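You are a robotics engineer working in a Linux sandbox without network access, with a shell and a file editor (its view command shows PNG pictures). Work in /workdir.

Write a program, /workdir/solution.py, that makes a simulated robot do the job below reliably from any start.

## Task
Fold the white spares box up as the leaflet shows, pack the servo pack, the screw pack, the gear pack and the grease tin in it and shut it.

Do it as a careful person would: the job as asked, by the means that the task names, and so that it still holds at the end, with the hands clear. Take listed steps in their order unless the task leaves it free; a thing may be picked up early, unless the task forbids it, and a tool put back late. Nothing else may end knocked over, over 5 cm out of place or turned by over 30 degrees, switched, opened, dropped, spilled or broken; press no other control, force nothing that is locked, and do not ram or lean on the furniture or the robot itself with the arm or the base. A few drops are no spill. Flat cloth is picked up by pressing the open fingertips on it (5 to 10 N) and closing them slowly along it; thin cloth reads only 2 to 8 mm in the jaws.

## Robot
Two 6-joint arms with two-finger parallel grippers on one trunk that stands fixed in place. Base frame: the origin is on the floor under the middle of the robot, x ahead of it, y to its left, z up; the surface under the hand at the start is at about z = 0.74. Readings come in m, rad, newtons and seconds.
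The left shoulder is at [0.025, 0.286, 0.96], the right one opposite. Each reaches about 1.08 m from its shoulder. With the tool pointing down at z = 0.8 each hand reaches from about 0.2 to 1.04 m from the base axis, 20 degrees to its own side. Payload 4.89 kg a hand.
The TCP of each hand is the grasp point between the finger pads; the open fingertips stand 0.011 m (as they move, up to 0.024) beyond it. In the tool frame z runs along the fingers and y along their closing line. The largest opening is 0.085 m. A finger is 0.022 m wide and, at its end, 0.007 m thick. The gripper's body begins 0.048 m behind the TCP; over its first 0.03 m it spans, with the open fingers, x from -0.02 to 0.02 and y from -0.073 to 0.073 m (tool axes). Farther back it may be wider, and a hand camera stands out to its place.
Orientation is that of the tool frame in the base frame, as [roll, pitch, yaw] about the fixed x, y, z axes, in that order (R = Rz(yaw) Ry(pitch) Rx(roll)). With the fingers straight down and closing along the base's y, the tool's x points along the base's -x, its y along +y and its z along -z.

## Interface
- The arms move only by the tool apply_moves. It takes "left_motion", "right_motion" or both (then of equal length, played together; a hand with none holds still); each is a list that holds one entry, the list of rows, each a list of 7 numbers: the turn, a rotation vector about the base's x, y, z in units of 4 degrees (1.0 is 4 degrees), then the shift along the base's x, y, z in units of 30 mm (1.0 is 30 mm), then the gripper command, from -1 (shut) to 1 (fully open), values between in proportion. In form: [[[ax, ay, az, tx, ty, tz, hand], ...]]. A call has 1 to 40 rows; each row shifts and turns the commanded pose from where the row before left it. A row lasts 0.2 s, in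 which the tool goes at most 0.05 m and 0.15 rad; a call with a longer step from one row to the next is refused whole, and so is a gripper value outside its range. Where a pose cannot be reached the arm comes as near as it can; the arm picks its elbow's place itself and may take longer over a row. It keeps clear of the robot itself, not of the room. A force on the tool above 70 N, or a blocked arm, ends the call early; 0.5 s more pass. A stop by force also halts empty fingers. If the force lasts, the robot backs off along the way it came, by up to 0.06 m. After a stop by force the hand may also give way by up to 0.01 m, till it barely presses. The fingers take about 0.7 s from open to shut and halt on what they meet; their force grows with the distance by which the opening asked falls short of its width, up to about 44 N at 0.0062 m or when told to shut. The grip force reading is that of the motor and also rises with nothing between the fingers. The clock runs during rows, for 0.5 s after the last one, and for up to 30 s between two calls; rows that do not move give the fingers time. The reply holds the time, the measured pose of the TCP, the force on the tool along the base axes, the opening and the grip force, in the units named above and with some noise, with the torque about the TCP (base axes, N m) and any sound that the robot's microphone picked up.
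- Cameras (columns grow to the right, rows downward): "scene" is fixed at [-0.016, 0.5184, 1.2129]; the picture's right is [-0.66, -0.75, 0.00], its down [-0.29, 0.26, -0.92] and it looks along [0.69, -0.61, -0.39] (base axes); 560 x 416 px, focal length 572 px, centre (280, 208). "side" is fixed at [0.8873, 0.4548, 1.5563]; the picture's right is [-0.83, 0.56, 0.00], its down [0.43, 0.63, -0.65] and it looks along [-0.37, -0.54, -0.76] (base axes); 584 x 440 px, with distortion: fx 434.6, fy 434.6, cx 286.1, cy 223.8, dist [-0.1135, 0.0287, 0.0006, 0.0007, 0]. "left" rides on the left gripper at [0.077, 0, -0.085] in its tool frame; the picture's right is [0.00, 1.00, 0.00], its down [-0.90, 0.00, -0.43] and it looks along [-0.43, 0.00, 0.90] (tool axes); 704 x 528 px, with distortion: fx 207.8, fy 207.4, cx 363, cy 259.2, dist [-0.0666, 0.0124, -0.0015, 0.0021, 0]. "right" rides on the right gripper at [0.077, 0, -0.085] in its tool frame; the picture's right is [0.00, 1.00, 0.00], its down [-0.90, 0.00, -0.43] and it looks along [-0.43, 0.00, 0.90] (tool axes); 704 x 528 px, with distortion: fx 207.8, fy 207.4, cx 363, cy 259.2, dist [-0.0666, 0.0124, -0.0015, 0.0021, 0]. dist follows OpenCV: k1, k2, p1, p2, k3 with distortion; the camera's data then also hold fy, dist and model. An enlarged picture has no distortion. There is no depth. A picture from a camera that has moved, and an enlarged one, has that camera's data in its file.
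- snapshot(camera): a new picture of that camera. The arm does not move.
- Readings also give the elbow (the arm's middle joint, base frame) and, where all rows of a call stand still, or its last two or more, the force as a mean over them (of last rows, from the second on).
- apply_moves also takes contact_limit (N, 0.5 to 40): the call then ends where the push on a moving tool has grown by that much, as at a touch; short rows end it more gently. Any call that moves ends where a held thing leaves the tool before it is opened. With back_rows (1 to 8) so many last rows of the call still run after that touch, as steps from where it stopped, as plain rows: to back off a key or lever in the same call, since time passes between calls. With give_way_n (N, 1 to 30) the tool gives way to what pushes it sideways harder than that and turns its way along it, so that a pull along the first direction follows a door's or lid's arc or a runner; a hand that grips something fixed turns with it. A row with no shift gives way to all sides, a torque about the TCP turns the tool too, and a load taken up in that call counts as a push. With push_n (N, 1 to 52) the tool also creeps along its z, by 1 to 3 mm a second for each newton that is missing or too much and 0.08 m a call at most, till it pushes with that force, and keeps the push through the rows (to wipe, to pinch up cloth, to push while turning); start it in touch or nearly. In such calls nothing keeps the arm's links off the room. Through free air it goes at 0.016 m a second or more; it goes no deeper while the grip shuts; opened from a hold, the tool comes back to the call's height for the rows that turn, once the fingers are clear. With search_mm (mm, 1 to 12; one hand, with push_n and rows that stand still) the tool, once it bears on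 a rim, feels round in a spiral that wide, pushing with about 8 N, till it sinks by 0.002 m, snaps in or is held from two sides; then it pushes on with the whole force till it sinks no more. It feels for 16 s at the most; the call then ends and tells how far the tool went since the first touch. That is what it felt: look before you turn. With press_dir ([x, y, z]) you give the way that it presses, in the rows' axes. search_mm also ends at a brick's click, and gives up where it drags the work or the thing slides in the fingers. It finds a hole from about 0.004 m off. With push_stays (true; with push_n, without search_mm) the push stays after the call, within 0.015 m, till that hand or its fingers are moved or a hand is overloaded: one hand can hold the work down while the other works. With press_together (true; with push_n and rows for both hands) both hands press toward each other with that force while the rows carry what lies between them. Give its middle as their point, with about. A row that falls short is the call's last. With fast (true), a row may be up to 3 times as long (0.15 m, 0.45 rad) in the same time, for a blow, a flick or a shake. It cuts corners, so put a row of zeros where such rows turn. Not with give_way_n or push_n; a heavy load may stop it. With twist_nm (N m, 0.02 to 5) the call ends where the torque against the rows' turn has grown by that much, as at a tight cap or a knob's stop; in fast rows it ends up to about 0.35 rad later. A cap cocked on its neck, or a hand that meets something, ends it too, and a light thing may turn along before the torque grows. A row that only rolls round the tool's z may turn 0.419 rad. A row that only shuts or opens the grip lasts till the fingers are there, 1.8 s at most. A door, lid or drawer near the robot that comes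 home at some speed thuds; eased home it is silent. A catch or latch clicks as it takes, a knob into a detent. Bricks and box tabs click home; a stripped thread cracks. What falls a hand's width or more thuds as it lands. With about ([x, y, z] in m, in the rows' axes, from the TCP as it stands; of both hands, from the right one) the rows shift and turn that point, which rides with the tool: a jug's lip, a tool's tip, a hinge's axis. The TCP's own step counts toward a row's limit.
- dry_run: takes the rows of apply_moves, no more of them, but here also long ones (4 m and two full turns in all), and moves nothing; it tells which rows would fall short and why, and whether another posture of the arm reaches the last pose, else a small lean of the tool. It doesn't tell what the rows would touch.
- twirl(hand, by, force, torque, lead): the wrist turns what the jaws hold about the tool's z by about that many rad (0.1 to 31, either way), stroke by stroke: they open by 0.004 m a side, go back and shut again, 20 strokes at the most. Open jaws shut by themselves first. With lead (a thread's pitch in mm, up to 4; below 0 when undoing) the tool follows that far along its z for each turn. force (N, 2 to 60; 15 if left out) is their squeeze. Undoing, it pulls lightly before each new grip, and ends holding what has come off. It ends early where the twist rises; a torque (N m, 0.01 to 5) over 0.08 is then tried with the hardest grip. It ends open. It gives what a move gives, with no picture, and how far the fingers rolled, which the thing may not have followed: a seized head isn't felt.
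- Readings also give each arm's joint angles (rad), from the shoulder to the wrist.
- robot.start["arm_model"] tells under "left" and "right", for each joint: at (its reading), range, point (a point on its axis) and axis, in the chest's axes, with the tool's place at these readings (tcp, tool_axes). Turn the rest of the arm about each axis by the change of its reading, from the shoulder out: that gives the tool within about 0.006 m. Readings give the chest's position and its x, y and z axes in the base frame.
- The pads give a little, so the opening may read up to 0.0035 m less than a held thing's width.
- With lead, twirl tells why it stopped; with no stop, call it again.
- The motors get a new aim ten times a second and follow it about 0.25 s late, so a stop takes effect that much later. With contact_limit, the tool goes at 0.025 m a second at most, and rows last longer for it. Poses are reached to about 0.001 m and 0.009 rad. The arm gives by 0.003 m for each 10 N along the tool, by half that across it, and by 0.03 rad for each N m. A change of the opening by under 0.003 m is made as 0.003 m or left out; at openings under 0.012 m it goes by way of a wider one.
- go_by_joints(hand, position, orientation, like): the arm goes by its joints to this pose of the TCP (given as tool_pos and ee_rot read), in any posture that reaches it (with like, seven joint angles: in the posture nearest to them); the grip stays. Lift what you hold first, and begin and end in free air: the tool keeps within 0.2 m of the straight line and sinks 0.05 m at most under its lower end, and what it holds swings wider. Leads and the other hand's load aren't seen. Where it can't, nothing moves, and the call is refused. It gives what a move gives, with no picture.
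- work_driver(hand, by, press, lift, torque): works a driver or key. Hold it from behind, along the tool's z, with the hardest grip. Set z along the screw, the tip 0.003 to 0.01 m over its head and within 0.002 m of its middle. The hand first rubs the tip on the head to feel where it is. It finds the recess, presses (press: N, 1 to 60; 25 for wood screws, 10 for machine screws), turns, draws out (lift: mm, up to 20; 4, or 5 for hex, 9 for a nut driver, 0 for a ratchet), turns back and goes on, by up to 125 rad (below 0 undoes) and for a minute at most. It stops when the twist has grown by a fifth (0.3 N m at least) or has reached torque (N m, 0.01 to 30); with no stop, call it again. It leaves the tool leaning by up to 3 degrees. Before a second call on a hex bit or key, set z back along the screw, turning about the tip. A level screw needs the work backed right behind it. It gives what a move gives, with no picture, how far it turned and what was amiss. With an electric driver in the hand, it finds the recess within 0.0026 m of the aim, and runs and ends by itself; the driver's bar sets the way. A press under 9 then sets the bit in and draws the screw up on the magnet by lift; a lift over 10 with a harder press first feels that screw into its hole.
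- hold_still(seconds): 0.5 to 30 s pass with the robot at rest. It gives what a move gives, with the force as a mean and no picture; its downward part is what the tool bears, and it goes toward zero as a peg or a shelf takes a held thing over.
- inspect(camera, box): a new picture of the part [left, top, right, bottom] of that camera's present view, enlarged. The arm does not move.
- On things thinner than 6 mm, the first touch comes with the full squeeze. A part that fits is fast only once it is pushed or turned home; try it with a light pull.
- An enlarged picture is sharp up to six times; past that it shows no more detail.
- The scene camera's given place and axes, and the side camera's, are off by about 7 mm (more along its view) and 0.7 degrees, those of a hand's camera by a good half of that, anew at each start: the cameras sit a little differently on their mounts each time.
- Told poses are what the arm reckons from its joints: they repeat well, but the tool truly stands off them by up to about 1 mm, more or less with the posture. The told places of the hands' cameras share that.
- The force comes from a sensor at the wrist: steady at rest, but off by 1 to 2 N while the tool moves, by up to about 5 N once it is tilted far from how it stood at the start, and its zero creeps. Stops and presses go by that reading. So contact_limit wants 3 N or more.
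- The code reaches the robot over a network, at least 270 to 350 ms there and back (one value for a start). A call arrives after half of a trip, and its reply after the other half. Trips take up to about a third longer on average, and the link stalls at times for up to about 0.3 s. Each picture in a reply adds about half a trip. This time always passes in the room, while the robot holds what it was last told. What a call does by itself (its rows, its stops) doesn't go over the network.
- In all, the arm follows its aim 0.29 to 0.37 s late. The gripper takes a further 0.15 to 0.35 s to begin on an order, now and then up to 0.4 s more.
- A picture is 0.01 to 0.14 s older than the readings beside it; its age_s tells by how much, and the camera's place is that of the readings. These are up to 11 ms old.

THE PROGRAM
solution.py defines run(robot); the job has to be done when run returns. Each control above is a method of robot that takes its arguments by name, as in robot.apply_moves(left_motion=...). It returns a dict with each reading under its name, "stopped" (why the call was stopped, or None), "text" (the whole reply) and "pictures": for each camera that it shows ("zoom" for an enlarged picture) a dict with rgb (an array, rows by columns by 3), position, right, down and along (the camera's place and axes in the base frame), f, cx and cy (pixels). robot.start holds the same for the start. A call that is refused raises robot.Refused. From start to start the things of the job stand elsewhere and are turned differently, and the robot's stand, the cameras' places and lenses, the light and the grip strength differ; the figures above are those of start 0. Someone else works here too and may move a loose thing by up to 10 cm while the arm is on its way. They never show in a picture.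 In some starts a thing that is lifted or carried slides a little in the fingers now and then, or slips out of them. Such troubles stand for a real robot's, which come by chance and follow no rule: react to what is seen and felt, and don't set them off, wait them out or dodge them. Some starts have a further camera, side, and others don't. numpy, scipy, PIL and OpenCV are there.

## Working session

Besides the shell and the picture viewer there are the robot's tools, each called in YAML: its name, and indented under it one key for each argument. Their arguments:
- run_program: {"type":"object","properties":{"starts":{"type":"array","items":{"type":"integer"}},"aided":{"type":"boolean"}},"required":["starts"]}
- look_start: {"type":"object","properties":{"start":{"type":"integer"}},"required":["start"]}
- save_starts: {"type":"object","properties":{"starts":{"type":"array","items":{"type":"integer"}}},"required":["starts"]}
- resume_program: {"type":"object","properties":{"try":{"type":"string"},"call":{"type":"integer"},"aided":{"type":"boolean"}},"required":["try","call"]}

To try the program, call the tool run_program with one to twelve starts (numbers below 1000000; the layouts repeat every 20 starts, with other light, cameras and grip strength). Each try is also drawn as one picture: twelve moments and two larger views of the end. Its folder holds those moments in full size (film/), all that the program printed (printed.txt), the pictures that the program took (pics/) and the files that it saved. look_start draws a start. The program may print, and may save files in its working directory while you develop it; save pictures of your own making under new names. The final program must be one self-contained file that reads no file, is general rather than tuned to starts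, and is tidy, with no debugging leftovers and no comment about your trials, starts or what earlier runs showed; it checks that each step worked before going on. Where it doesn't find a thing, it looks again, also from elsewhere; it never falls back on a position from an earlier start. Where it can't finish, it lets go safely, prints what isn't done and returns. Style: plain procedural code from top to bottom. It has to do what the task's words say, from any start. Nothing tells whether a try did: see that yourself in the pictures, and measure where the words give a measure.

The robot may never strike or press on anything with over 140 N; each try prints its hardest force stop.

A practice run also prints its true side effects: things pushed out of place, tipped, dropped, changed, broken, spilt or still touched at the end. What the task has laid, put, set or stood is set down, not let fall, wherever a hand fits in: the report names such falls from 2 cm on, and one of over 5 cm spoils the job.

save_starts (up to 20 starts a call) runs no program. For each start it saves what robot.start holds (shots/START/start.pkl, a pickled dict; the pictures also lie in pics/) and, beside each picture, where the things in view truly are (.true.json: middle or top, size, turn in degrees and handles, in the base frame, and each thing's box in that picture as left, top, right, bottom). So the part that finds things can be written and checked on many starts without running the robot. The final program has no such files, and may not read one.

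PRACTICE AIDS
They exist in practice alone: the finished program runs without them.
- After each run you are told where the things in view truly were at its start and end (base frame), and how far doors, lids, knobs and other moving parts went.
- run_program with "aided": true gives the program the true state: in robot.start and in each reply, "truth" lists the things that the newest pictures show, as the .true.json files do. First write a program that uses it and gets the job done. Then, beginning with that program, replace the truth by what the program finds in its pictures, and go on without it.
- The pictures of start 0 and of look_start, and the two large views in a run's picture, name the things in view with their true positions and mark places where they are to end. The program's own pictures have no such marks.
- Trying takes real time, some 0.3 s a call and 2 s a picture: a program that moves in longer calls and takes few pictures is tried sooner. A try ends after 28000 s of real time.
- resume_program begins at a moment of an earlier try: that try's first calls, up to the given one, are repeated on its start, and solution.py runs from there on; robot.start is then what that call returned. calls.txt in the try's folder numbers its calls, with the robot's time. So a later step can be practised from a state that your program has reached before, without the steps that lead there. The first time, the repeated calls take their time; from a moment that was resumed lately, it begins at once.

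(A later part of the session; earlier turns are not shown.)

```bash
cd /workdir && grep -n "def fold_front" -A150 solution.py | head -220; head -c 600 runs/078_start155/calls.txt; grep -n -i "click" runs/078_start15*/calls.txt | head -40
```

```text
1369:def fold_front():
1370-    """Front wall up, wall top over, inner wall down until its tabs click."""
1371-    S["clicks"] = 0
1372-    for bite in (3, 4, 5, 4, None):
1373-        if bite is None:
1374-            raise Failed("the front wall could not be raised")
1375-        clear_around()
1376-        press("left", (-20, -5), tool(180, 25, 90), edge=(0, 0), depth=16)
1377-        if raise_front(bite):
1378-            break
1379-        look()
1380-    roll_inner_wall()
1381-    click_tabs(-35, 45, 10)
1382-
1383-
1384-def rocked(pose, angle, draw):
1385-    """A pose carried along as the box is tipped back about its rear crease and drawn forward."""
1386-    swing, pivot = turn(level(S["box"][2]), -angle), to_table((0, 61.5, 1.5))
1387-    return pivot + swing @ (pose[0] - pivot) + turn(UP, S["box"][2]) @ [0, -draw, 0.5 * min(angle, 1)], swing @ pose[1], pose[2]
1388-
1389-
1390-def fold_back_wall():
1391-    """Crease the back wall by tipping the box onto it, the lid lying on the table."""
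1392-    for _ in range(3):
1393-        tip_box(back=False)
1394-        clear_around()
1395-        make_way("right")
1396-        travel({"left": astride(-73.5, 100, 30, -10, -1)})
1397-        lower("left", astride(-73.5, 12, 30, -10, -1))
1398-        grip = astride(-63, 12, 9, -10, -1, ask=0)
1399-        move({"left": [grip] * 4})
1400-        S["folds"]["back wall"], S["clear"] = 33.0, 165.0
1401-        if 6 < opening("left") < 13:
1402-            # While the crease gives, the box is pushed back: the table's drag then helps the jaws.
1403-            there = [rocked(grip, a, np.interp(a, [0, 16, 60, 88], [0, 115, 80, 120])) for a in [*range(0, 89, 4), *[88] * 8]]
1404-            move({"left": there + [rocked(grip, a, 120 * a / 88) for a in range(84, -1, -4)]}, carrying=True)
1405-            move({"left": grip}, step=10)
1406-            travel({"right": tip((55, -58, 100), tool(0, 22))})
1407-            press_roll(grip, 55, 22, 15)
1408-        move({"left": [asking(S["aim"]["left"], 85)] * 5})
1409-        secure_roll({"back wall": (33, 0, 60), "lid": (5, 0, 10)})
1410-        if S["folds"]["back wall"] > 30:
1411-            return
1412-    raise Failed("the back wall could not be creased")
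1413-
1414-
1415-def tip_box(back):
1416-    """Take the box by its left side and tip it back till the lid lies on the table, or stand it on its floor."""
1417-    for tries_left in (3, 2, 1, 0):
1418-        if (S["folds"]["floor"] > 15) == back:
1419-            S["folds"]["floor"] = S["folds"]["back wall"] if back else 0.0
1420-            return
1421-        if not tries_left:
1422-            raise Failed("the box does not stay " + ("tipped back" if back else "on its floor"))
1423-        clear_around()
1424-        make_way("right")
1425-        first, last = (0, S["folds"]["back wall"]) if back else (S["folds"]["back wall"], 0)
1426-        above, wide, shut = (tip((-81.5, -10, z), tool(-90), gap) for z, gap in ((90, 36), (36, 36), (36, 0)))
1427-        travel({"left": rocked(above, first, 0)})
1428-        lower("left", rocked(wide, first, 0))
1429-        move({"left": [rocked(shut, first, 0)] * 4})
1430-        move({"left": [rocked(shut, angle, 0) for angle in np.linspace(first, last, 12)]}, carrying=True)
1431-        move({"left": [rocked(pose, last, 0) for pose in (wide, wide, wide, wide, above)]}, step=15)
1432-        look({"floor": (last, 0, 45), "lid": (5, 0, 10)})
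1433-
1434-
1435-def look_at_lid(name, expected):
1436-    """Let the lid up slowly, so that the box stays tipped back, and measure one of the lid's folds."""
1437-    unbear(*HANDS, height=15, step=2)
1438-    look({"floor": (S["folds"]["floor"], 0, 45), name: expected})
1439-    if S["folds"]["floor"] < 15:
1440-        S["folds"][name] = expected[0]
1441-        tip_box(back=True)
1442-        look({name: expected})
1443-    return S["folds"][name]
1444-
1445-
1446-def fold_wing(s):
1447-    """Crease a wing of the lid so that it stands a little past upright."""
1448-    for bite in (4, 4.5, 5.5, 3.5):
1449-        tip_box(back=True)
1450-        clear_around()
1451-        press(HAND[-s], (-20 * s, 180), tool(outward(-s), 25))
1452-        fold_panel(HAND[s], ("wing", s), (76.6 * s, 183), outward(s), 43.7, 174, bite)
1453-        if look_at_lid(("wing", s), (95, 0, 110)) > 86:
1454-            return
1455-    raise Failed("a wing of the lid does not stay up")
1456-
1457-
1458-def fold_flap():
1459-    """Crease the flap of the lid."""
1460-    for bite in (4, 4.5, 5.5, 3.5):
1461-        tip_box(back=True)
1462-        clear_around()
1463-        press("left", (-35, 170), tool(180, 25))
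1464-        fold_panel("right", "flap", (30, 226.3), 90, 42.3, 100, bite, facing=-1)
1465-        if look_at_lid("flap", (48, 0, 80)) > 38:
1466-            return
1467-    raise Failed("the flap of the lid could not be creased")
1468-
1469-
1470-# ---------------------------------------------------------------- shutting
1471-
1472-def rising(angle):
1473-    """The direction in the box's middle plane that rises at an angle from its Y."""
1474-    return np.array([0, *cs(angle)])
1475-
1476-
1477-def on_cover(wall, lid, distance, flap=0.0, down_flap=0.0):
1478-    """A point of the lid's outer face, or of its flap's, and the outward normal there."""
1479-    normal = rising(wall + lid + flap - 90)
1480-    point = [0, 61.5, 1.5] + 51.5 * rising(wall) + distance * rising(wall + lid) + down_flap * rising(wall + lid + flap)
1481-    return point + 1.5 * normal, normal
1482-
1483-
1484-def behind(y, z, lean, toward=90):
1485-    """The right fingertips' front edge at a point of the box's middle plane, the wrist leaning back."""
1486-    return tip((0, y, z), tool(0, lean, toward), edge=(0, 7))
1487-
1488-
1489-def before(y, z, lean):
1490-    """The left fingertips' far edge at a point of the box's middle plane, the wrist leaning forward."""
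1491-    return tip((0, y, z), tool(-90, lean), edge=(-11, 0))
1492-
1493-
1494-def at_corner(wall, off=0.0):
1495-    """The right fingers against the corner between lid and flap."""
1496-    (_, y, z), _ = on_cover(wall, 0, 114)
1497-    lap, lean = np.interp(wall, [38, 76], [22, 12]), np.interp(wall, [38, 76], [15, 29])
1498-    return behind(y - lap * cs(lean)[1] + off, z - lap * cs(lean)[0], lean)
1499-
1500-
1501-def at_lid(wall, lid, distance, lean, off):
1502-    point, normal = on_cover(wall, lid, distance)
1503-    return behind(*(point + off * normal)[1:], lean)
1504-
1505-
1506-def at_flap(lid, flap, off=0.0):
1507-    point, normal = on_cover(90, lid, 113, flap, 27)
1508-    lean = np.interp(90 + lid + flap, [190, 265], [2, 8])
1509-    return tip(point + off * normal, tool_along([-0.1, -np.tan(np.radians(lean)), 1], -90), edge=(-11, 0))
1510-
1511-
1512-def swing_lid_over():
1513-    """The right hand brings back wall and lid up and over, the left keeps the box from sliding."""
1514-    wall, lid = int(S["folds"]["back wall"]) - 2, int(S["folds"]["lid"])
1515-    (_, y, z), _ = on_cover(wall, lid, 114)
1516-    if lid < 15:
1517-        start, path = at_corner(wall, 22), [at_corner(angle) for angle in range(wall, 77, 4)]
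1518-        path += [at_lid(76, 0, distance, np.interp(distance, [45, 100], [38, 31]), -1) for distance in range(100, 44, -11)]
1519-        wall, lid = 76, 0
1 2.1 s apply_moves
2 2.5 s snapshot
3 3.2 s snapshot
4 3.9 s snapshot
5 12.6 s apply_moves
6 13.0 s snapshot
7 13.7 s snapshot
8 19.0 s apply_moves
9 19.3 s snapshot
10 20.0 s snapshot
11 29.8 s apply_moves
12 30.2 s snapshot
13 30.9 s snapshot
14 34.8 s apply_moves
15 35.2 s snapshot
16 35.8 s snapshot
17 36.4 s snapshot
18 39.8 s apply_moves
19 42.9 s apply_moves
20 45.5 s apply_moves
21 45.9 s snapshot
22 47.9 s apply_moves
23 50.1 s apply_moves
24 52.0 s apply_moves
25 54.7 s apply_moves
26 57.0 s apply_moves
27 59.4 s apply_moves
28 59.8 s snapshot
29 63.2 s apply_moves
30 63.6 s snapsho
```

```bash
cd /workdir && cat chk.py; ls runs/078_start154/pics | grep png | tail -8; ls runs/078_start155/pics | grep png | tr '\n' ' '
```

```text
import sys,glob,json,numpy as np
from PIL import Image,ImageDraw
runs=sorted(sum((glob.glob('runs/%s_start*'%r) for r in sys.argv[1:]),[]))
tiles=[]
for r in runs:
    L=sorted(glob.glob(r+'/pics/*_left.png'),key=lambda f:int(f.split('/')[-1].split('_')[0]))
    R=sorted(glob.glob(r+'/pics/*_right.png'),key=lambda f:int(f.split('/')[-1].split('_')[0]))
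    a=Image.open(L[-3]).crop((70,20,370,280)).resize((180,156)); b=Image.open(R[-1]).crop((350,20,650,280)).resize((180,156))
    t=Image.new('RGB',(360,156)); t.paste(a,(0,0)); t.paste(b,(180,0)); ImageDraw.Draw(t).text((3,143),r.split('start')[1],fill=(255,255,0)); tiles.append(t)
m=Image.new('RGB',(4*360,156*((len(tiles)+3)//4)))
for i,t in enumerate(tiles): m.paste(t,((i%4)*360,(i//4)*156))
m.save('m.png')
432_right.png
434_left.png
435_right.png
437_left.png
438_right.png
445_left.png
460_left.png
461_right.png
000_left.png 000_right.png 000_scene.png 000_side.png 002_left.png 003_right.png 004_scene.png 007_left.png 008_right.png 011_left.png 012_right.png 015_left.png 016_right.png 018_left.png 020_right.png 021_scene.png 026_left.png 035_left.png 038_left.png 047_left.png 050_left.png 051_right.png 054_left.png 055_right.png 056_scene.png 060_left.png 076_left.png 077_right.png 079_left.png 080_right.png 081_scene.png 092_left.png 093_right.png 096_left.png 097_right.png 098_scene.png 100_left.png 101_right.png 103_left.png 104_right.png 107_left.png 108_right.png 112_right.png 126_left.png 127_right.png 129_left.png 130_right.png 131_scene.png 140_left.png 141_right.png 143_left.png 144_right.png 146_scene.png 149_right.png 164_left.png 165_right.png 167_left.png 168_right.png 169_scene.png 172_left.png 186_left.png 187_right.png 189_left.png 190_right.png 191_scene.png 197_left.png 198_right.png 201_left.png 202_right.png 203_scene.png 206_right.png 252_left.png 253_right.png 256_left.png 257_right.png 258_scene.png 277_left.png 278_right.png 280_left.png 281_right.png 282_scene.png 291_left.png 292_right.png 294_left.png 295_right.png 296_scene.png 299_right.png 312_left.png 313_right.png 315_left.png 316_right.png 317_scene.png 320_left.png 333_left.png 334_right.png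 336_left.png 337_right.png 338_scene.png 341_right.png 353_left.png 354_right.png 356_left.png 357_right.png 358_scene.png 367_left.png 368_right.png 370_left.png 371_right.png 372_scene.png 376_left.png 383_left.png 385_left.png 386_right.png 388_left.png 389_right.png 390_scene.png 394_right.png 401_right.png 403_left.png 404_right.png 406_left.png 407_right.png 408_scene.png 412_left.png 419_left.png 421_left.png 422_right.png 424_left.png 425_right.png 426_scene.png 430_right.png 437_right.png 439_right.png 446_right.png 448_left.png 449_right.png 452_left.png 453_right.png 459_left.png 475_left.png 476_right.png 
```

```bash
cd /workdir && grep -n "def roll_inner_wall" -A100 solution.py | head -120; grep -n "clicks" solution.py
```

```text
1300:def roll_inner_wall():
1301-    """Push the inner wall over the ears and down, and squeeze it against the front wall."""
1302-    travel({"right": tip((48, -150, 120), tool(0, 12))}, 120)
1303-    move({"right": tip((48, -150, 75), tool(0, 12))})
1304-    move({"right": [tip((48, -90, 78), tool(0, 12))] + [over_top(a) for a in range(30, 141, 5)]}, step=6)
1305-    unbear("left")
1306-    travel({"left": astride(-85, 110, 72, -35, -1)}, 110)
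1307-    move({"left": [astride(-85, 110, 72, -35, -1), astride(-85, 22, 72, -35, -1)]})
1308-    move({"left": [astride(-63.5, 22, 54, -35, -1), astride(-63.5, 9, 54, -35, -1)]}, step=3)
1309-    move({"left": [astride(-63.3, 9, gap, -35, -1) for gap in range(51, 26, -3) for _ in range(2)]})
1310-
1311-
1312-def on_roll(height, gap, lean=0.0):
1313-    """The left jaws across the roll, the outer fingertip on the front wall; a lean lifts the inner one."""
1314-    return tip((-10, -63.5, height), tool(180, lean, -90), gap, edge=(0, -gap / 2))
1315-
1316-
1317-def roll_again():
1318-    """For a roll that has sprung open: one finger pushes the front wall upright, the other draws the inner wall down."""
1319-    press("right", (38, 15), tool(0, 25), depth=17)
1320-    arc = [astride(-63.5 - 53 * cs(a)[0], 53 * cs(a)[1] - 11, min(85, 130 - 0.7 * a), -10, -1) for a in range(30, 91, 6)]
1321-    travel({"left": raised(arc[0], 70)})
1322-    lower("left", arc[0])
1323-    move({"left": arc})
1324-    move({"left": [on_roll(42, gap, 16) for gap in (67, 67, 61, 55, 48, 48)]})
1325-    move({"left": [on_roll(*pose) for pose in ((42, 46, 8), (38, 42, 0), (29, 36, 0), (22, 30, 0), (9, 27, 0))]}, step=3)
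1326-    unbear("right")
1327-
1328-
1329-def press_roll(grip, x, lean, depth):
1330-    """While the left jaws hold the roll shut, press on its top and ease them, so that the tabs drop in their slots."""
1331-    move({"right": [tip((x, -58, 63), tool(0, lean))] * 2})
1332-    settle("right")
1333-    bear("right", tip((x, -58, 57), tool(0, lean)), depth)
1334-    for gap in (0, 11):
1335-        move({"left": [asking(grip, gap)] * 5})
1336-    unbear("right")
1337-
1338-
1339-def click_tabs(held_at, pressed_at, lean):
1340-    """Squeeze the roll shut and press it until both tabs click."""
1341-    grip = astride(-63, 10, 9, held_at, -1, ask=0)
1342-    travel({"right": tip((pressed_at, -58, 100), tool(0, lean))}, 100)
1343-    move({"left": [astride(-63.2, 9, gap, held_at, -1) for gap in (23, 19, 15)]})
1344-    for shift, depth in ((0, 14), (-8, 17), (5, 17), (-4, 20), (0, 20)):
1345-        move({"left": [grip] * 4})
1346-        if opening("left") > 25:
1347-            break
1348-        press_roll(grip, pressed_at + shift, lean, depth)
1349-        if S["clicks"] >= 2:
1350-            break
1351-    move({"left": [asking(grip, 85)] * 5})
1352-
1353-
1354-def secure_roll(expected=None):
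1355-    """See that the front roll holds by itself, and close it again if it does not."""
1356-    S["folds"].update({"wall top": 83, "inner wall": 97, ("ear", -1, -1): 90, ("ear", 1, -1): 90})
1357-    for tries_left in (3, 2, 1, 0):
1358-        look({**(expected or {}), "front wall": (90, 40, 90)})
1359-        if S["folds"]["front wall"] < 78:
1360-            S["clicks"] = 0
1361-        if S["clicks"] >= 2:
1362-            return
1363-        if tries_left:
1364-            roll_again()
1365-            click_tabs(-10, 58, 22)
1366-    raise Failed("the tabs of the front wall do not hold")
1367-
1368-
1369-def fold_front():
1370-    """Front wall up, wall top over, inner wall down until its tabs click."""
1371-    S["clicks"] = 0
1372-    for bite in (3, 4, 5, 4, None):
1373-        if bite is None:
1374-            raise Failed("the front wall could not be raised")
1375-        clear_around()
1376-        press("left", (-20, -5), tool(180, 25, 90), edge=(0, 0), depth=16)
1377-        if raise_front(bite):
1378-            break
1379-        look()
1380-    roll_inner_wall()
1381-    click_tabs(-35, 45, 10)
1382-
1383-
1384-def rocked(pose, angle, draw):
1385-    """A pose carried along as the box is tipped back about its rear crease and drawn forward."""
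1386-    swing, pivot = turn(level(S["box"][2]), -angle), to_table((0, 61.5, 1.5))
1387-    return pivot + swing @ (pose[0] - pivot) + turn(UP, S["box"][2]) @ [0, -draw, 0.5 * min(angle, 1)], swing @ pose[1], pose[2]
1388-
1389-
1390-def fold_back_wall():
1391-    """Crease the back wall by tipping the box onto it, the lid lying on the table."""
1392-    for _ in range(3):
1393-        tip_box(back=False)
1394-        clear_around()
1395-        make_way("right")
1396-        travel({"left": astride(-73.5, 100, 30, -10, -1)})
1397-        lower("left", astride(-73.5, 12, 30, -10, -1))
1398-        grip = astride(-63, 12, 9, -10, -1, ask=0)
1399-        move({"left": [grip] * 4})
1400-        S["folds"]["back wall"], S["clear"] = 33.0, 165.0
232:    S["clicks"] += sum(line.count("click") for line in reply["text"].split("\n") if line.startswith("heard"))
1349:        if S["clicks"] >= 2:
1360:            S["clicks"] = 0
1361:        if S["clicks"] >= 2:
1371:    S["clicks"] = 0
1632:             mounts={camera: np.zeros(7) for camera in HANDS + ("scene",)}, clicks=0, carrying=None, clear=115.0)
```

```bash
cd /workdir && python3 -c "
from PIL import Image
n=[('154','434_left'),('154','435_right'),('155','448_left'),('155','449_right'),('155','476_right'),('154','461_right')]
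m=Image.new('RGB',(1500,1000))
for i,(r,k) in enumerate(n):
    im=Image.open('runs/078_start%s/pics/%s.png'%(r,k)).convert('RGB')
    b=(70,20,370,320) if 'left' in k else (350,20,650,320)
    m.paste(im.crop(b).resize((500,500),Image.LANCZOS),((i%3)*500,(i//3)*500))
m.save('m.png')"
```

```text
(no output)
```

View /workdir/m.png

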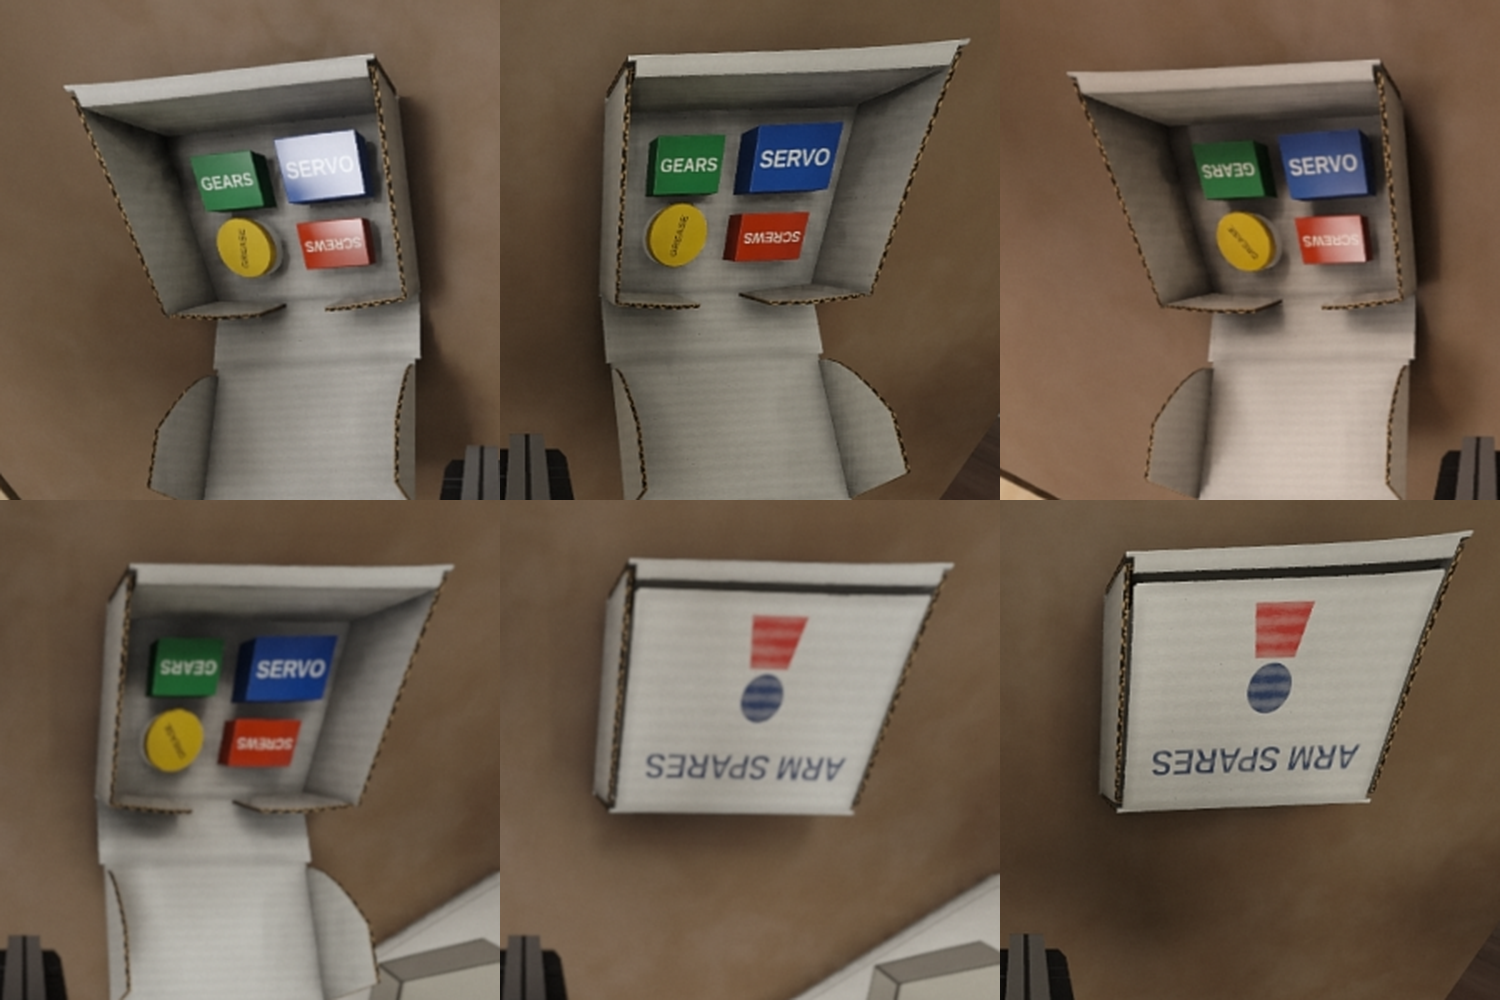

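```bash
cd /workdir && ls; cat build.py src/z_debug.py; sed -n 1,135p solution.py
```

```text
__pycache__
build.py
chk.py
dev
final_v1.py
final_v2.py
layouts.pkl
lg.sh
lt.sh
m.png
m_left.png
m_scene.png
mk.sh
mo.py
mont.py
peek.py
pics
rect.py
res.npy
runs
sh.sh
shots
solution.py
src
src_v1
start0
sub.py
t.py
t2.py
t3.py
t4.py
t5.py
t6.py
t7.py
t8.py
t9.py
top.py
vt.py
#!/usr/bin/env python3
# build.py [final] [state=RUN:STAGE] [stop=N] [extra=file] [snap=0]
import sys,glob,base64,zlib,py_compile
o=dict(a.split('=') if '=' in a else (a,1) for a in sys.argv[1:])
fs=sorted(glob.glob('/workdir/src/[a-y]_*.py')); s=''.join(open(f).read() for f in fs)
if 'final' in o:
    s=''.join(l for l in s.splitlines(True) if not l.rstrip().endswith('#D'))
else:
    if 'stop' in o: s+='\nSTOP=%s\n'%o['stop']
    if 'snap' in o: s+='\nSNAP=%s\n'%o['snap']
    if 'state' in o:
        r,k=o['state'].split(':'); f=glob.glob('/workdir/runs/%s*/**/state_%02d_*.pkl'%(r,int(k)),recursive=True); assert len(f)==1,f; print(f[0])
        s+='\nSTATE=%r\n'%base64.b64encode(zlib.compress(open(f[0],'rb').read()))
    s+=open('/workdir/src/z_debug.py').read()
    if 'extra' in o: s+=open(o['extra']).read()
open('/workdir/solution.py','w').write(s); py_compile.compile('/workdir/solution.py',doraise=True); print(s.count('\n'),'lines')


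import pickle, base64, zlib, time
np.set_printoptions(precision=1, suppress=True, linewidth=200)
DBG = {"calls": 0, "truth": {}}
STOP = globals().get("STOP", 99)
SHORT = {"floor": "fl", "front wall": "fw", "wall top": "wt", "inner wall": "iw", "back wall": "bw", "lid": "lid", "flap": "flap"}
for s, n in ((-1, "l"), (1, "r")):
    SHORT["side", s] = n + "s"; SHORT["wing", s] = n + "lw"; SHORT["ear", s, 1] = n + "be"; SHORT["ear", s, -1] = n + "fe"
import builtins
def print(*a):
    with open("log.txt", "a") as f: builtins.print(*a, file=f)
    if str(a[0]).startswith(("Not done", "The box", "The hands", "Trouble")): builtins.print(*a)
def dbg(*a): print(*[round(x, 1) if isinstance(x, float) else x for x in a])
class Spy:
    def __init__(self, robot): self.robot = robot; self.Refused = robot.Refused; self.start = robot.start
    def __getattr__(self, name):
        def call(**kw):
            DBG["calls"] += 1
            r = getattr(self.robot, name)(**kw)
            for t in r.get("truth") or []: DBG["truth"][t["name"].replace("white spares box ", "")] = t
            return r
        return call
def dbg_reply(r):
    extra = [l for l in r["text"].split("\n") if "joints allow" not in l and not l.startswith(("left_", "right_", "chest", "time_s", "truth", "stopped in", "stops so far"))]
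    if extra: print("  >> #%d" % DBG["calls"], " | ".join(extra)[:250])
    if r["stopped"]: print("  ## #%d" % DBG["calls"], r["stopped"][:200], "gaps %.1f %.1f" % (r["left_finger_gap"] * 1000, r["right_finger_gap"] * 1000), np.array(r["left_force"]))
def true_folds():
    return {"".join(w[0] for w in k.split()) if k not in ("lid", "lid flap") else k.split()[-1]: t["now"] for k, t in DBG["truth"].items() if "now" in t}
def true_box():
    T = DBG["truth"]; t = T.get("white spares box")
    if not t: return None
    A = [(0, 0)]; Q = [t["centre"][:2]]
    for k, p in {"left side": (-81.5, 0), "right side": (81.5, 0), "front wall": (0, -61.5), "back wall": (0, 61.5)}.items():
        if k in T: A.append(p); Q.append(T[k]["pivot"][:2])
    if "inside" in T: A.append((0, 1.5)); Q.append(T["inside"]["top"][:2])
    A = np.array(A); Q = np.array(Q) * 1000; best = None
    for y in np.arange(t["yaw"] - .5, t["yaw"] + .51, .05):
        c, s = cs(y); d = Q - A @ np.array([[c, s], [-s, c]]); e = d.var(0).sum() + (y - t["yaw"]) ** 2 * 0.2
        if best is None or e < best[0]: best = (e, np.r_[d.mean(0), y])
    return best[1]
def dbg_look(seen, searching):
    T = true_folds(); b = true_box()
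    e = "" if b is None else "err %s" % np.r_[to_box([*b[:2], 0])[:2], wrap(b[2] - S["box"][2])]
    print("#%d look" % DBG["calls"], S["box"], "%.2f" % seen, "searched" if searching else "", e,
          " ".join("%s=%.0f%s" % (SHORT[k], v, "(%.0f)" % T[SHORT[k]] if SHORT[k] in T else "") for k, v in S["folds"].items() if v != 0))
    DBG["truth"] = {}
def dbg_state(tag):
    if not globals().get("SNAP", True): return
    DBG["truth"] = {}
    cam = "side" if "side" in DBG.get("cams", {}) and tag in ("over", "27", "squeezed", "click") else "scene"
    pic = DBG["cams"][cam]; P = to_table((0, 0, 40)) / 1000 + [0, 0, .74]; d = P - pic["position"]; z = d @ pic["along"]
    u, v, s = pic["cx"] + pic["f"] * (d @ pic["right"]) / z, pic["cy"] + pic["f"] * (d @ pic["down"]) / z, 0.17 * pic["f"] / z
    h, w = pic["shape"]
    S["robot"].inspect(camera=cam, box=[int(max(0, u - s)), int(max(0, v - .75 * s)), int(min(w, u + s)), int(min(h, v + .75 * s))])
    T = true_folds(); b = true_box()
    e = "" if b is None else "box %s tilt %s" % (np.r_[to_box([*b[:2], 0])[:2], wrap(b[2] - S["box"][2])], DBG["truth"]["white spares box"].get("tilt"))
    print("#%d" % DBG["calls"], tag, e, " ".join("%s=%.0f" % kv for kv in sorted(T.items()) if abs(kv[1]) > 1))
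    DBG["truth"] = {}
def dbg_thing(name, place, *more):
    t = DBG["truth"].get(name)
    e = "" if t is None or place is None else "err %s" % np.r_[np.array(t["centre"][:2]) * 1000 - place[:2], (t["yaw"] - place[2] + 90) % 180 - 90]
    print("#%d  thing" % DBG["calls"], name, place, "%.2f" % S.get("score", 0), e, *more)
def dbg_things():
    for n, p in S["things"].items(): dbg_thing(n, p)
def dbg_save(k):
    pickle.dump((k, {a: b for a, b in S.items() if a not in ("robot", "reading", "miss", "edges")}, DBG), open("state_%02d_%03d.pkl" % (k, DBG["calls"]), "wb"))
def dbg_stage(step, *a):
    k = CUR["k"] = CUR["k"] + 1
    if k < CUR["first"]: return True
    if k == CUR["first"] and "TEST" in globals() and TEST(): CUR["first"] = 99; return True
    if k <= STOP: dbg_save(k)
    if k >= STOP: return True
    print("== stage", k, step.__name__, *a, "call", DBG["calls"], "t", S["reading"]["time_s"])
CUR = {"k": -1, "first": 0}
def dbg_resume():
    S["robot"] = Spy(S["robot"])
    if "STATE" not in globals():
        DBG["cams"] = {c: {**{k: v for k, v in p.items() if k != "rgb"}, "shape": p["rgb"].shape[:2]} for c, p in S["robot"].start["pictures"].items()}
        return
    CUR["first"], state, d = pickle.loads(zlib.decompress(base64.b64decode(STATE))); S.update(state); DBG.update(d)
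"""Fold the white spares box from its flat blank, pack the four things in it and shut it.

Lengths are in mm and angles in degrees. The box frame has its origin on the table under the
middle of the box's floor, X to the box's right, Y toward its lid and Z up. The table frame is
the robot's base frame raised to the table top.
"""
import re

import cv2
import numpy as np
from scipy.ndimage import map_coordinates
from scipy.optimize import least_squares
from scipy.spatial.transform import Rotation

TABLE_HEIGHT = 740.0
HANDS = ("left", "right")
HAND = {-1: "left", 1: "right"}
SIDE = {"left": -1, "right": 1}
OTHER = {"left": "right", "right": "left"}
UP = np.array([0.0, 0.0, 1.0])

# The things in their order of packing: length, width, height, colour, place in the box.
THINGS = {
    "servo pack": (52, 36, 20, "blue", (-29, -21)),
    "screw pack": (46, 30, 17, "red", (-30, 24)),
    "gear pack": (42, 32, 17, "green", (33, -21)),
    "grease tin": (39, 39, 17, "yellow", (33, 23)),
}


def mirrored(half):
    return half + [(-x, y) for x, y in reversed(half)]


# The blank's panels: parent, a point of the crease, the way from the crease outward, outline.
# The floor's fold is the angle by which the whole box is tipped back about its rear crease.
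PANELS = {
    "floor": ("table", (0, 61.5), -90, mirrored([(81.5, -61.5), (81.5, 61.5)])),
    "front wall": ("floor", (0, -61.5), -90, mirrored([(82.8, -113), (82.8, -61.5)])),
    "wall top": ("front wall", (0, -113), -90, mirrored([(78.7, -119), (78.7, -113)])),
    "inner wall": ("wall top", (0, -119), -90, mirrored(
        [(27, -167.7), (29, -170.7), (61, -170.7), (63, -167.7), (75.9, -167.7), (78.8, -119)])),
    "back wall": ("floor", (0, 61.5), 90, mirrored([(81.5, 61.5), (81.5, 113)])),
    "lid": ("back wall", (0, 113), 90, mirrored([(78.2, 113), (78.2, 226.5)])),
    "flap": ("lid", (0, 226.5), 90, mirrored([(72.6, 226.5), (60.9, 268.8)])),
}
for s in (-1, 1):
    PANELS["side", s] = ("floor", (81.5 * s, 0), 90 - 90 * s, [
        (s * x, y) for x, y in ((81.5, -58.8), (132.8, -58.8), (132.8, 58.8), (81.5, 58.8))])
    PANELS["wing", s] = ("lid", (77 * s, 0), 90 - 90 * s, [
        (s * x, y) for x, y in ((77, 119.5), (86, 121), (95, 127.7), (104, 137.7), (112, 150.7),
                                (120.3, 166.3), (120.3, 202.8), (77, 219.8))])
    for e in (-1, 1):
        PANELS["ear", s, e] = (("side", s), (0, 58.8 * e), 90 * e, [
            (s * x, e * y) for x, y in ((84.5, 58.8), (130.8, 58.8), (130.8, 97.5), (120.7, 117.5), (84.5, 117.5))])

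# What the program knows at the moment.
S = {}


class Failed(Exception):
    """A step that could not be done."""


class Upset(Failed):
    """A step that was broken off by something unforeseen, and may be begun again."""


def cs(angle):
    return np.cos(np.radians(angle)), np.sin(np.radians(angle))


def level(azimuth):
    return np.array([*cs(azimuth), 0.0])


def unit(v):
    return np.asarray(v, float) / np.linalg.norm(v)


def wrap(angle):
    return (angle + 180) % 360 - 180


def turn(axis, angle):
    return Rotation.from_rotvec(np.radians(angle) * np.asarray(axis, float)).as_matrix()


def to_table(points, place=None):
    x, y, yaw = S["box"] if place is None else place
    return np.asarray(points, float) @ turn(UP, yaw).T + [x, y, 0]


def to_box(points, place=None):
    x, y, yaw = S["box"] if place is None else place
    return (np.asarray(points, float) - [x, y, 0]) @ turn(UP, yaw)


def panel_frames(place, folds):
    """For each panel, the turn and shift that take it from the flat blank to the table frame."""
    frames = {"table": (turn(UP, place[2]), np.array([place[0], place[1], 0.0]))}
    for name, (parent, crease, outward, _) in PANELS.items():
        R, t = frames[parent]
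        fold, pivot = turn(level(outward - 90), folds[name]), np.array([*crease, 1.5])
        frames[name] = (R @ fold, t + R @ (pivot - fold @ pivot))
    del frames["table"]
    return frames


def card_faces(place, folds):
    """The card as polygons in the table frame: both faces of each panel and its cut edges."""
    faces = []
    for name, (R, t) in panel_frames(place, folds).items():
        low, high = (np.array([(x, y, z) for x, y in PANELS[name][3]]) @ R.T + t for z in (0, 3))
        faces += [low, high] + [np.array([low[i - 1], low[i], high[i], high[i - 1]]) for i in range(len(low))]
    return faces


# ---------------------------------------------------------------- arms
# A pose is the TCP's place and axes in the table frame and the opening asked of the jaws.

def measured(hand):
    reading = S["reading"]
    return (np.array(reading[hand + "_tool_pos"]) * 1000 - TABLE_HEIGHT * UP,
            Rotation.from_euler("xyz", reading[hand + "_ee_rot"]).as_matrix())


def opening(hand):
    return S["reading"][hand + "_finger_gap"] * 1000


def force(hand):
    return np.array(S["reading"][hand + "_force"])
```

```bash
cd /workdir && sed -n 196,420p solution.py; sed -n 1245,1300p solution.py; awk 'NR>=170 && NR<=275' runs/078_start155/calls.txt | tr '\n' ';'
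```

```text
    link = unit(np.cross(z, level(pan + 90)))
    joint = wrist - 100 * link
    return 817 - np.hypot(joint @ level(pan), joint[2]), np.degrees(np.arctan2(np.cross(-link, x) @ z, -link @ x))


def ease(hand, poses):
    """The least margin to the arm's limits over these poses; below 0 one is out of reach."""
    return min(min(stretch - 12, 2 * (165 - abs(roll))) for stretch, roll in (posture(hand, p) for p in poses))


def steps_through(paths, step):
    """Each hand's poses, row by row, through the given ones."""
    rows = {hand: [] for hand in paths}
    now = {hand: S["aim"][hand] for hand in paths}
    for i in range(max(len(path) for path in paths.values())):
        new = {hand: path[min(i, len(path) - 1)] for hand, path in paths.items()}
        shift = {hand: new[hand][0] - now[hand][0] for hand in paths}
        spin = {hand: np.degrees(Rotation.from_matrix(new[hand][1] @ now[hand][1].T).as_rotvec()) for hand in paths}
        count = max(1, *(int(np.ceil(max(np.linalg.norm(shift[h]) / step, np.linalg.norm(spin[h]) / 7))) for h in paths))
        for hand in paths:
            rows[hand] += [(now[hand][0] + shift[hand] * k / count, turn(spin[hand], k / count) @ now[hand][1], new[hand][2])
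                           for k in range(1, count + 1)]
        now = new
    return rows


def play(rows, **options):
    """One call of apply_moves; returns why it stopped, if it did."""
    motions = {}
    for hand, poses in rows.items():
        motions[hand + "_motion"] = [[
            [*(np.degrees(Rotation.from_matrix(b[1] @ a[1].T).as_rotvec()) / 4).tolist(), *((b[0] - a[0]) / 30).tolist(),
             float(np.clip(b[2] / 42.5 - 1, -1, 1))] for a, b in zip([S["aim"][hand]] + poses, poses)]]
    S["reading"] = reply = S["robot"].apply_moves(**motions, **options)
    for hand, poses in rows.items():
        S["aim"][hand] = poses[-1]
    S["clicks"] += sum(line.count("click") for line in reply["text"].split("\n") if line.startswith("heard"))
    if reply["stopped"] or "out of reach" in reply["text"]:
        settle(*HANDS)
        return reply["stopped"] or "a pose is out of reach"
    return None


def move(paths, step=40.0, carrying=False, **options):
    """Take the hands through their poses together. Returns False if a touch, or the loss of what
    is carried, ended the move early."""
    rows = steps_through({hand: path if isinstance(path, list) else [path] for hand, path in paths.items()}, step)
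    while any(rows.values()):
        stop = play({hand: poses[:40] for hand, poses in rows.items()}, **options)
        done = 40
        if stop and "held thing" in stop and not carrying:
            done = int(re.search(r"row (\d+)", stop).group(1)) - 1
            for hand in rows:
                S["aim"][hand] = asking(S["aim"][hand], rows[hand][done][2])
        elif stop and ("held thing" in stop or "contact_limit" in options):
            return False
        elif stop:
            raise Upset(stop)
        rows = {hand: poses[done:] for hand, poses in rows.items()}
        if stop:
            rows = steps_through(rows, step)
    return True


def spin_between(hand, start, goal):
    """The turn about the vertical from one pose to another, the way round that the wrist allows."""
    roll = posture(hand, goal)[1] - posture(hand, start)[1]
    change = goal[1] @ start[1].T
    return wrap(np.degrees(np.arctan2(change[1, 0] - change[0, 1], change[0, 0] + change[1, 1])) + roll) - roll


def travel(goals, clear=None):
    """Go through free air: up to a clear height, over to the goals and down to them."""
    height = (S["clear"] if clear is None else clear) + finger_length(0)
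    paths = {}
    for hand, goal in goals.items():
        start, over = (raised(pose, max(0.0, height - pose[0][2])) for pose in (S["aim"][hand], goal))
        if ease(hand, [over]) < 0 and over[0][2] > goal[0][2]:
            over = shifted(over, -level(0) * (over[0][2] - goal[0][2]))
        spin = spin_between(hand, start, over)
        halfway = Rotation.from_matrix([turn(UP, spin / 2) @ start[1], turn(UP, -spin / 2) @ over[1]]).mean().as_matrix()
        paths[hand] = [start, ((start[0] + over[0]) / 2, halfway, goal[2]), over, goal]
    move(paths)
    settle(*goals)


def lower(hand, pose):
    """Come down, feeling, to a pose that should be free."""
    if not move({hand: pose}, step=10, contact_limit=12):
        raise Upset("something is in the way of the %s hand" % hand)


def bear(hand, pose, depth):
    """From a pose just over the card, press straight down with about 2 N for each mm of depth."""
    before = force(hand)
    outward = unit((pose[0] - [60, -420 * SIDE[hand], 0]) * [1, 1, 0])
    down = shifted(pose, -depth * (0.22 * outward + UP))
    move({hand: [pose, down]}, step=4)
    move({hand: shifted(down, (force(hand) - before) * [0.18, 0.18, 0])})
    S["bearing"][hand] = pose
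    return (force(hand) - before)[2]


def unbear(*hands, height=3, step=4):
    """Ease off the hands that press, the way they came."""
    paths = {hand: raised(S["bearing"].pop(hand), height) for hand in hands if hand in S["bearing"]}
    if paths:
        move(paths, step=step)


# ---------------------------------------------------------------- pictures

CELL = 3.0
GRID = np.stack(np.meshgrid(np.arange(150, 1150, CELL), np.arange(-600, 700, CELL), [0.0], indexing="ij"), -1)[:, :, 0]


def prepare(camera, picture):
    """A picture without lens distortion, with a map that is +1 on white card and -1 on the table."""
    K = np.array([[picture["f"], 0, picture["cx"]], [0, picture.get("fy", picture["f"]), picture["cy"]], [0, 0, 1]])
    rgb = np.asarray(picture["rgb"], np.float32)[:, :, :3]
    if picture.get("dist") is not None:
        rgb = cv2.undistort(rgb, K, np.array(picture["dist"], float))
    soft = cv2.GaussianBlur(rgb, (0, 0), 1.0) + 4
    white = np.median(soft[soft.min(2) >= np.percentile(soft.min(2), 92)], axis=0)
    red, _, blue = (soft / white).transpose(2, 0, 1)
    warm, bright = np.clip((np.log(red / blue) - 0.12) / 0.18, 0, 1), np.clip((blue - 0.3) / 0.2, 0, 1)
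    return {"camera": camera, "K": K, "rgb": (rgb + 4) / white,
            "card": ((1 - warm) * bright - warm * np.clip((red - 0.15) / 0.1, 0, 1)).astype(np.float32),
            "position": np.array(picture["position"]) * 1000 - TABLE_HEIGHT * UP,
            "axes": np.array([picture["right"], picture["down"], picture["along"]], float)}


def take(*cameras):
    return [prepare(camera, S["robot"].snapshot(camera=camera)["pictures"][camera]) for camera in cameras]


def project(picture, points, mount=None):
    """Pixels of table-frame points. The mount holds the camera's shift, turn and edge blur."""
    mount = S["mounts"][picture["camera"]] if mount is None else mount
    seen = ((points - picture["position"]) @ picture["axes"].T - mount[:3]) @ turn(mount[3:6], 1)
    return (seen / np.maximum(seen[..., 2:], 10.0) @ picture["K"].T)[..., :2]


def project_all(picture, polygons):
    return np.split(project(picture, np.concatenate(polygons)), np.cumsum([len(p) for p in polygons])[:-1])


def sample(image, pixels):
    pixels = pixels.astype(np.float32)
    return cv2.remap(image.astype(np.float32), pixels[..., 0], pixels[..., 1], cv2.INTER_LINEAR)


def filled(polygons, shape):
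    mask = np.zeros(shape, np.uint8)
    for polygon in polygons:
        cv2.fillPoly(mask, [np.round(np.clip(polygon, -9000, 9000) * 16).astype(np.int32)], 1, shift=4)
    return mask


def cells(points):
    """Column and row of table-frame points in the maps of the table."""
    return (np.asarray(points)[..., :2] - GRID[0, 0, :2])[..., ::-1] / CELL


# ---------------------------------------------------------------- finding the box

def search_box(pictures, yaws, radius):
    """Coarse place of the box: its outline is laid over the table at each turn."""
    maps = [sample(p["card"], project(p, GRID)) for p in pictures]
    x, y, _ = S["box"]
    best = (-np.inf, None)
    for yaw in yaws:
        score = 0
        for picture, seen in zip(pictures, maps):
            eye = picture["position"]
            shadows = [eye + (f - eye) * eye[2] / np.maximum(eye[2] - f[:, 2:], 30) for f in card_faces((x, y, yaw), S["folds"])]
            mask = filled([(f[:, 1::-1] - [y, x]) / CELL + 110 for f in shadows], (221, 221)).astype(np.float32)
            rim = cv2.blur(mask, (3, 3)) - cv2.blur(mask, (15, 15))
            score = score + cv2.filter2D(seen, -1, rim + 0.05 * mask, borderType=cv2.BORDER_CONSTANT)
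        score[np.hypot(GRID[..., 0] - x, GRID[..., 1] - y) > radius] = -np.inf
        if score.max() > best[0]:
            best = (score.max(), (*GRID.reshape(-1, 3)[score.argmax(), :2], yaw))
    S["box"] = np.array(best[1])


def over_table(picture):
    """The pixels that look toward the table top, where white can only be card."""
    mount = S["mounts"][picture["camera"]]
    eye, axes = picture["position"] + mount[:3] @ picture["axes"], turn(mount[3:6], -1) @ picture["axes"]
    rows, columns = np.indices(picture["card"].shape)
    rays = np.dstack([columns, rows, np.ones_like(rows)]) @ np.linalg.inv(picture["K"]).T @ axes
    return room(eye - rays * eye[2] / np.minimum(rays[..., 2:], -0.01)).min(2) > 10


def search_fold(pictures, name, low, high):
    """Coarse angle of a fold: the one at which the box covers most card and least table."""
    angles = np.arange(low, high + 1, 5.0)
    scores = -0.3 * abs(angles - S["folds"][name])
    for picture in pictures:
        evidence = np.minimum(picture["card"], over_table(picture))
        for i, angle in enumerate(angles):
            faces = card_faces(S["box"], {**S["folds"], name: angle})
            scores[i] += (evidence * filled(project_all(picture, faces), evidence.shape)).sum()
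    S["folds"][name] = angles[scores.argmax()]


def rim_points():
    """Points along the card's cut edges, each with its panel and the edge's direction."""
    names, points, directions = [], [], []
    for name, (_, _, _, outline) in PANELS.items():
        corners = np.array([(x, y, 0.0) for x, y in outline])
        for a, b in zip(corners, np.roll(corners, -1, axis=0)):
            length = np.linalg.norm(b - a)
            for d in np.arange(3, length - 2.9, 3.0):
                for z in (0, 3):
                    names.append(list(PANELS).index(name))
                    points.append(a + unit(b - a) * d + z * UP)
                    directions.append(unit(b - a))
    return np.array(names), np.array(points), np.array(directions)


RIM_PANEL, RIM_POINT, RIM_DIRECTION = rim_points()


def rim(place, folds, along=0.0):
    return touching(point, normal, tool_along(up * cs(16)[0] + normal * cs(16)[1], outward(s)))


def fold_ears(s):
    """Fold in both ears of a side."""
    hand, ends = HAND[s], [1, -1]
    for top in (155, 160, 165):
        clear_around()
        press(OTHER[hand], (-40 * s, 0), tool(outward(-s), 25))
        for e in ends:
            travel({hand: raised(at_ear(s, e, -24, 14), 70)}, 85)
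            angles = [*range(-20, top, 5), *[top] * 6, *range(top, 80, -15)]
            move({hand: [at_ear(s, e, -24, 12)] + [at_ear(s, e, a) for a in angles] + [raised(at_ear(s, e, 76, 6), z) for z in (0, 70)]})
        look({**{("ear", s, e): (84, -20, 100) for e in ends}, ("side", s): (87, 70, 100)})
        ends = [e for e in ends if S["folds"]["ear", s, e] < 65]
        if not ends:
            return
    raise Failed("an ear does not stay in")


def astride(outer, height, gap, x=0, s=1, ask=None):
    """The jaws across the front wall, the outer finger's pad at Y = outer."""
    return tip((x, outer + gap / 2, height), tool(outward(s)), gap, ask=ask)


def on_front_arc(angle):
    """The jaws holding the inner wall upright over the front wall at an angle."""
    (c, s), (ct, st) = cs(angle), cs(60 + angle / 3)
    return astride(-61.5 - 51.5 * c - 6 * ct, 27.8 + 51.5 * s + 6 * st - min(4, angle / 8), 0)


def raise_front(bite):
    """Lift the inner wall, take it in the jaws and stand the front wall up by it."""
    lift_edge("right", (0, -116), -90, 51.7, 64, bite, least_bite=bite - 1.5)
    if S["aim"]["right"][0][2] > 50:
        move({"right": tip((0, -185, 55), tool(-90))})
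    travel({"right": astride(-185, 75, 70)}, 75)
    move({"right": astride(-172, 8, 70)})
    move({"right": [astride(-160, 12, 70), astride(-145, 25, 70), astride(-130, 32, 60), astride(-117.5, 33, 40)]}, step=6)
    move({"right": [astride(-117.5, 33, gap) for gap in (32, 24, 16, 10, 4)] + [astride(-116, 33, 0)] * 3})
    held = opening("right") > 0.8
    if held:
        move({"right": [on_front_arc(a) for a in [*range(0, 91, 5), *[90] * 5, 70, 55]]})
    wide = asking(S["aim"]["right"], 42)
    move({"right": [wide, wide, raised(wide, 55)]}, step=10)
    return held


def over_top(angle):
    """The right fingertips on the inner wall, turned inward by an angle from upright."""
    c, s = cs(angle)
    normal = np.array([0, -c, s])
    return touching([48, -58.5 + 40 * s, 54 + 40 * c] + 1.5 * normal, normal, tool(0, 12))


def roll_inner_wall():
170 445.8 s apply_moves;171 446.2 s snapshot;172 451.7 s apply_moves;173 453.9 s apply_moves;174 455.1 s apply_moves;175 458.2 s apply_moves;176 462.5 s apply_moves;177 465.4 s apply_moves;178 469.8 s apply_moves;179 471.0 s apply_moves;180 475.3 s apply_moves;181 476.7 s apply_moves;182 480.0 s apply_moves;183 487.8 s apply_moves;184 494.0 s apply_moves;185 497.4 s apply_moves;186 499.9 s apply_moves;187 501.4 s apply_moves;188 510.4 s apply_moves;189 511.7 s apply_moves;190 513.7 s apply_moves;191 516.4 s apply_moves;192 518.2 s apply_moves;193 521.3 s apply_moves;194 525.9 s apply_moves;195 528.0 s apply_moves;196 529.6 s apply_moves;197 531.4 s apply_moves;198 532.9 s apply_moves;199 535.1 s apply_moves;200 536.4 s apply_moves;201 538.4 s apply_moves;202 541.3 s apply_moves;203 543.3 s apply_moves;204 545.5 s apply_moves;205 547.0 s apply_moves;206 549.4 s apply_moves;207 550.7 s apply_moves;208 552.8 s apply_moves;209 554.8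 s apply_moves;210 557.0 s apply_moves;211 560.1 s apply_moves;212 564.7 s apply_moves;213 565.1 s snapshot;214 565.7 s snapshot;215 569.8 s apply_moves;216 570.1 s snapshot;217 570.8 s snapshot;218 571.4 s snapshot;219 574.7 s apply_moves;220 577.7 s apply_moves;221 582.0 s apply_moves;222 586.5 s apply_moves;223 589.0 s apply_moves;224 598.0 s apply_moves;225 601.7 s apply_moves;226 602.9 s apply_moves;227 607.3 s apply_moves;228 608.8 s apply_moves;229 611.0 s apply_moves;230 612.2 s apply_moves;231 614.3 s apply_moves;232 617.1 s apply_moves;233 619.2 s apply_moves;234 622.0 s apply_moves;235 626.8 s apply_moves;236 627.2 s snapshot;237 627.8 s snapshot;238 632.1 s apply_moves;239 632.5 s snapshot;240 633.1 s snapshot;241 633.7 s snapshot;242 637.0 s apply_moves;243 640.1 s apply_moves;244 642.5 s apply_moves;245 645.7 s apply_moves;246 647.6 s apply_moves;247 651.0 s apply_moves;248 653.6 s apply_moves;249 656.9 s apply_moves;250 657.3 s snapshot;251 658.0 s snapshot;252 662.1 s apply_moves;253 662.5 s snapshot;254 663.1 s snapshot;255 663.7 s snapshot;256 667.0 s apply_moves;257 671.5 s apply_moves;258 671.9 s snapshot;259 677.4 s apply_moves;260 679.5 s apply_moves;261 680.7 s apply_moves;262 685.1 s apply_moves;263 689.5 s apply_moves;264 692.3 s apply_moves;265 696.1 s apply_moves;266 705.3 s apply_moves;267 707.8 s apply_moves;268 711.7 s apply_moves;269 716.5 s apply_moves;270 717.1 s snapshot;271 717.7 s snapshot;272 722.0 s apply_moves;273 722.3 s snapshot;274 723.0 s snapshot;275 723.6 s snapshot;
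```

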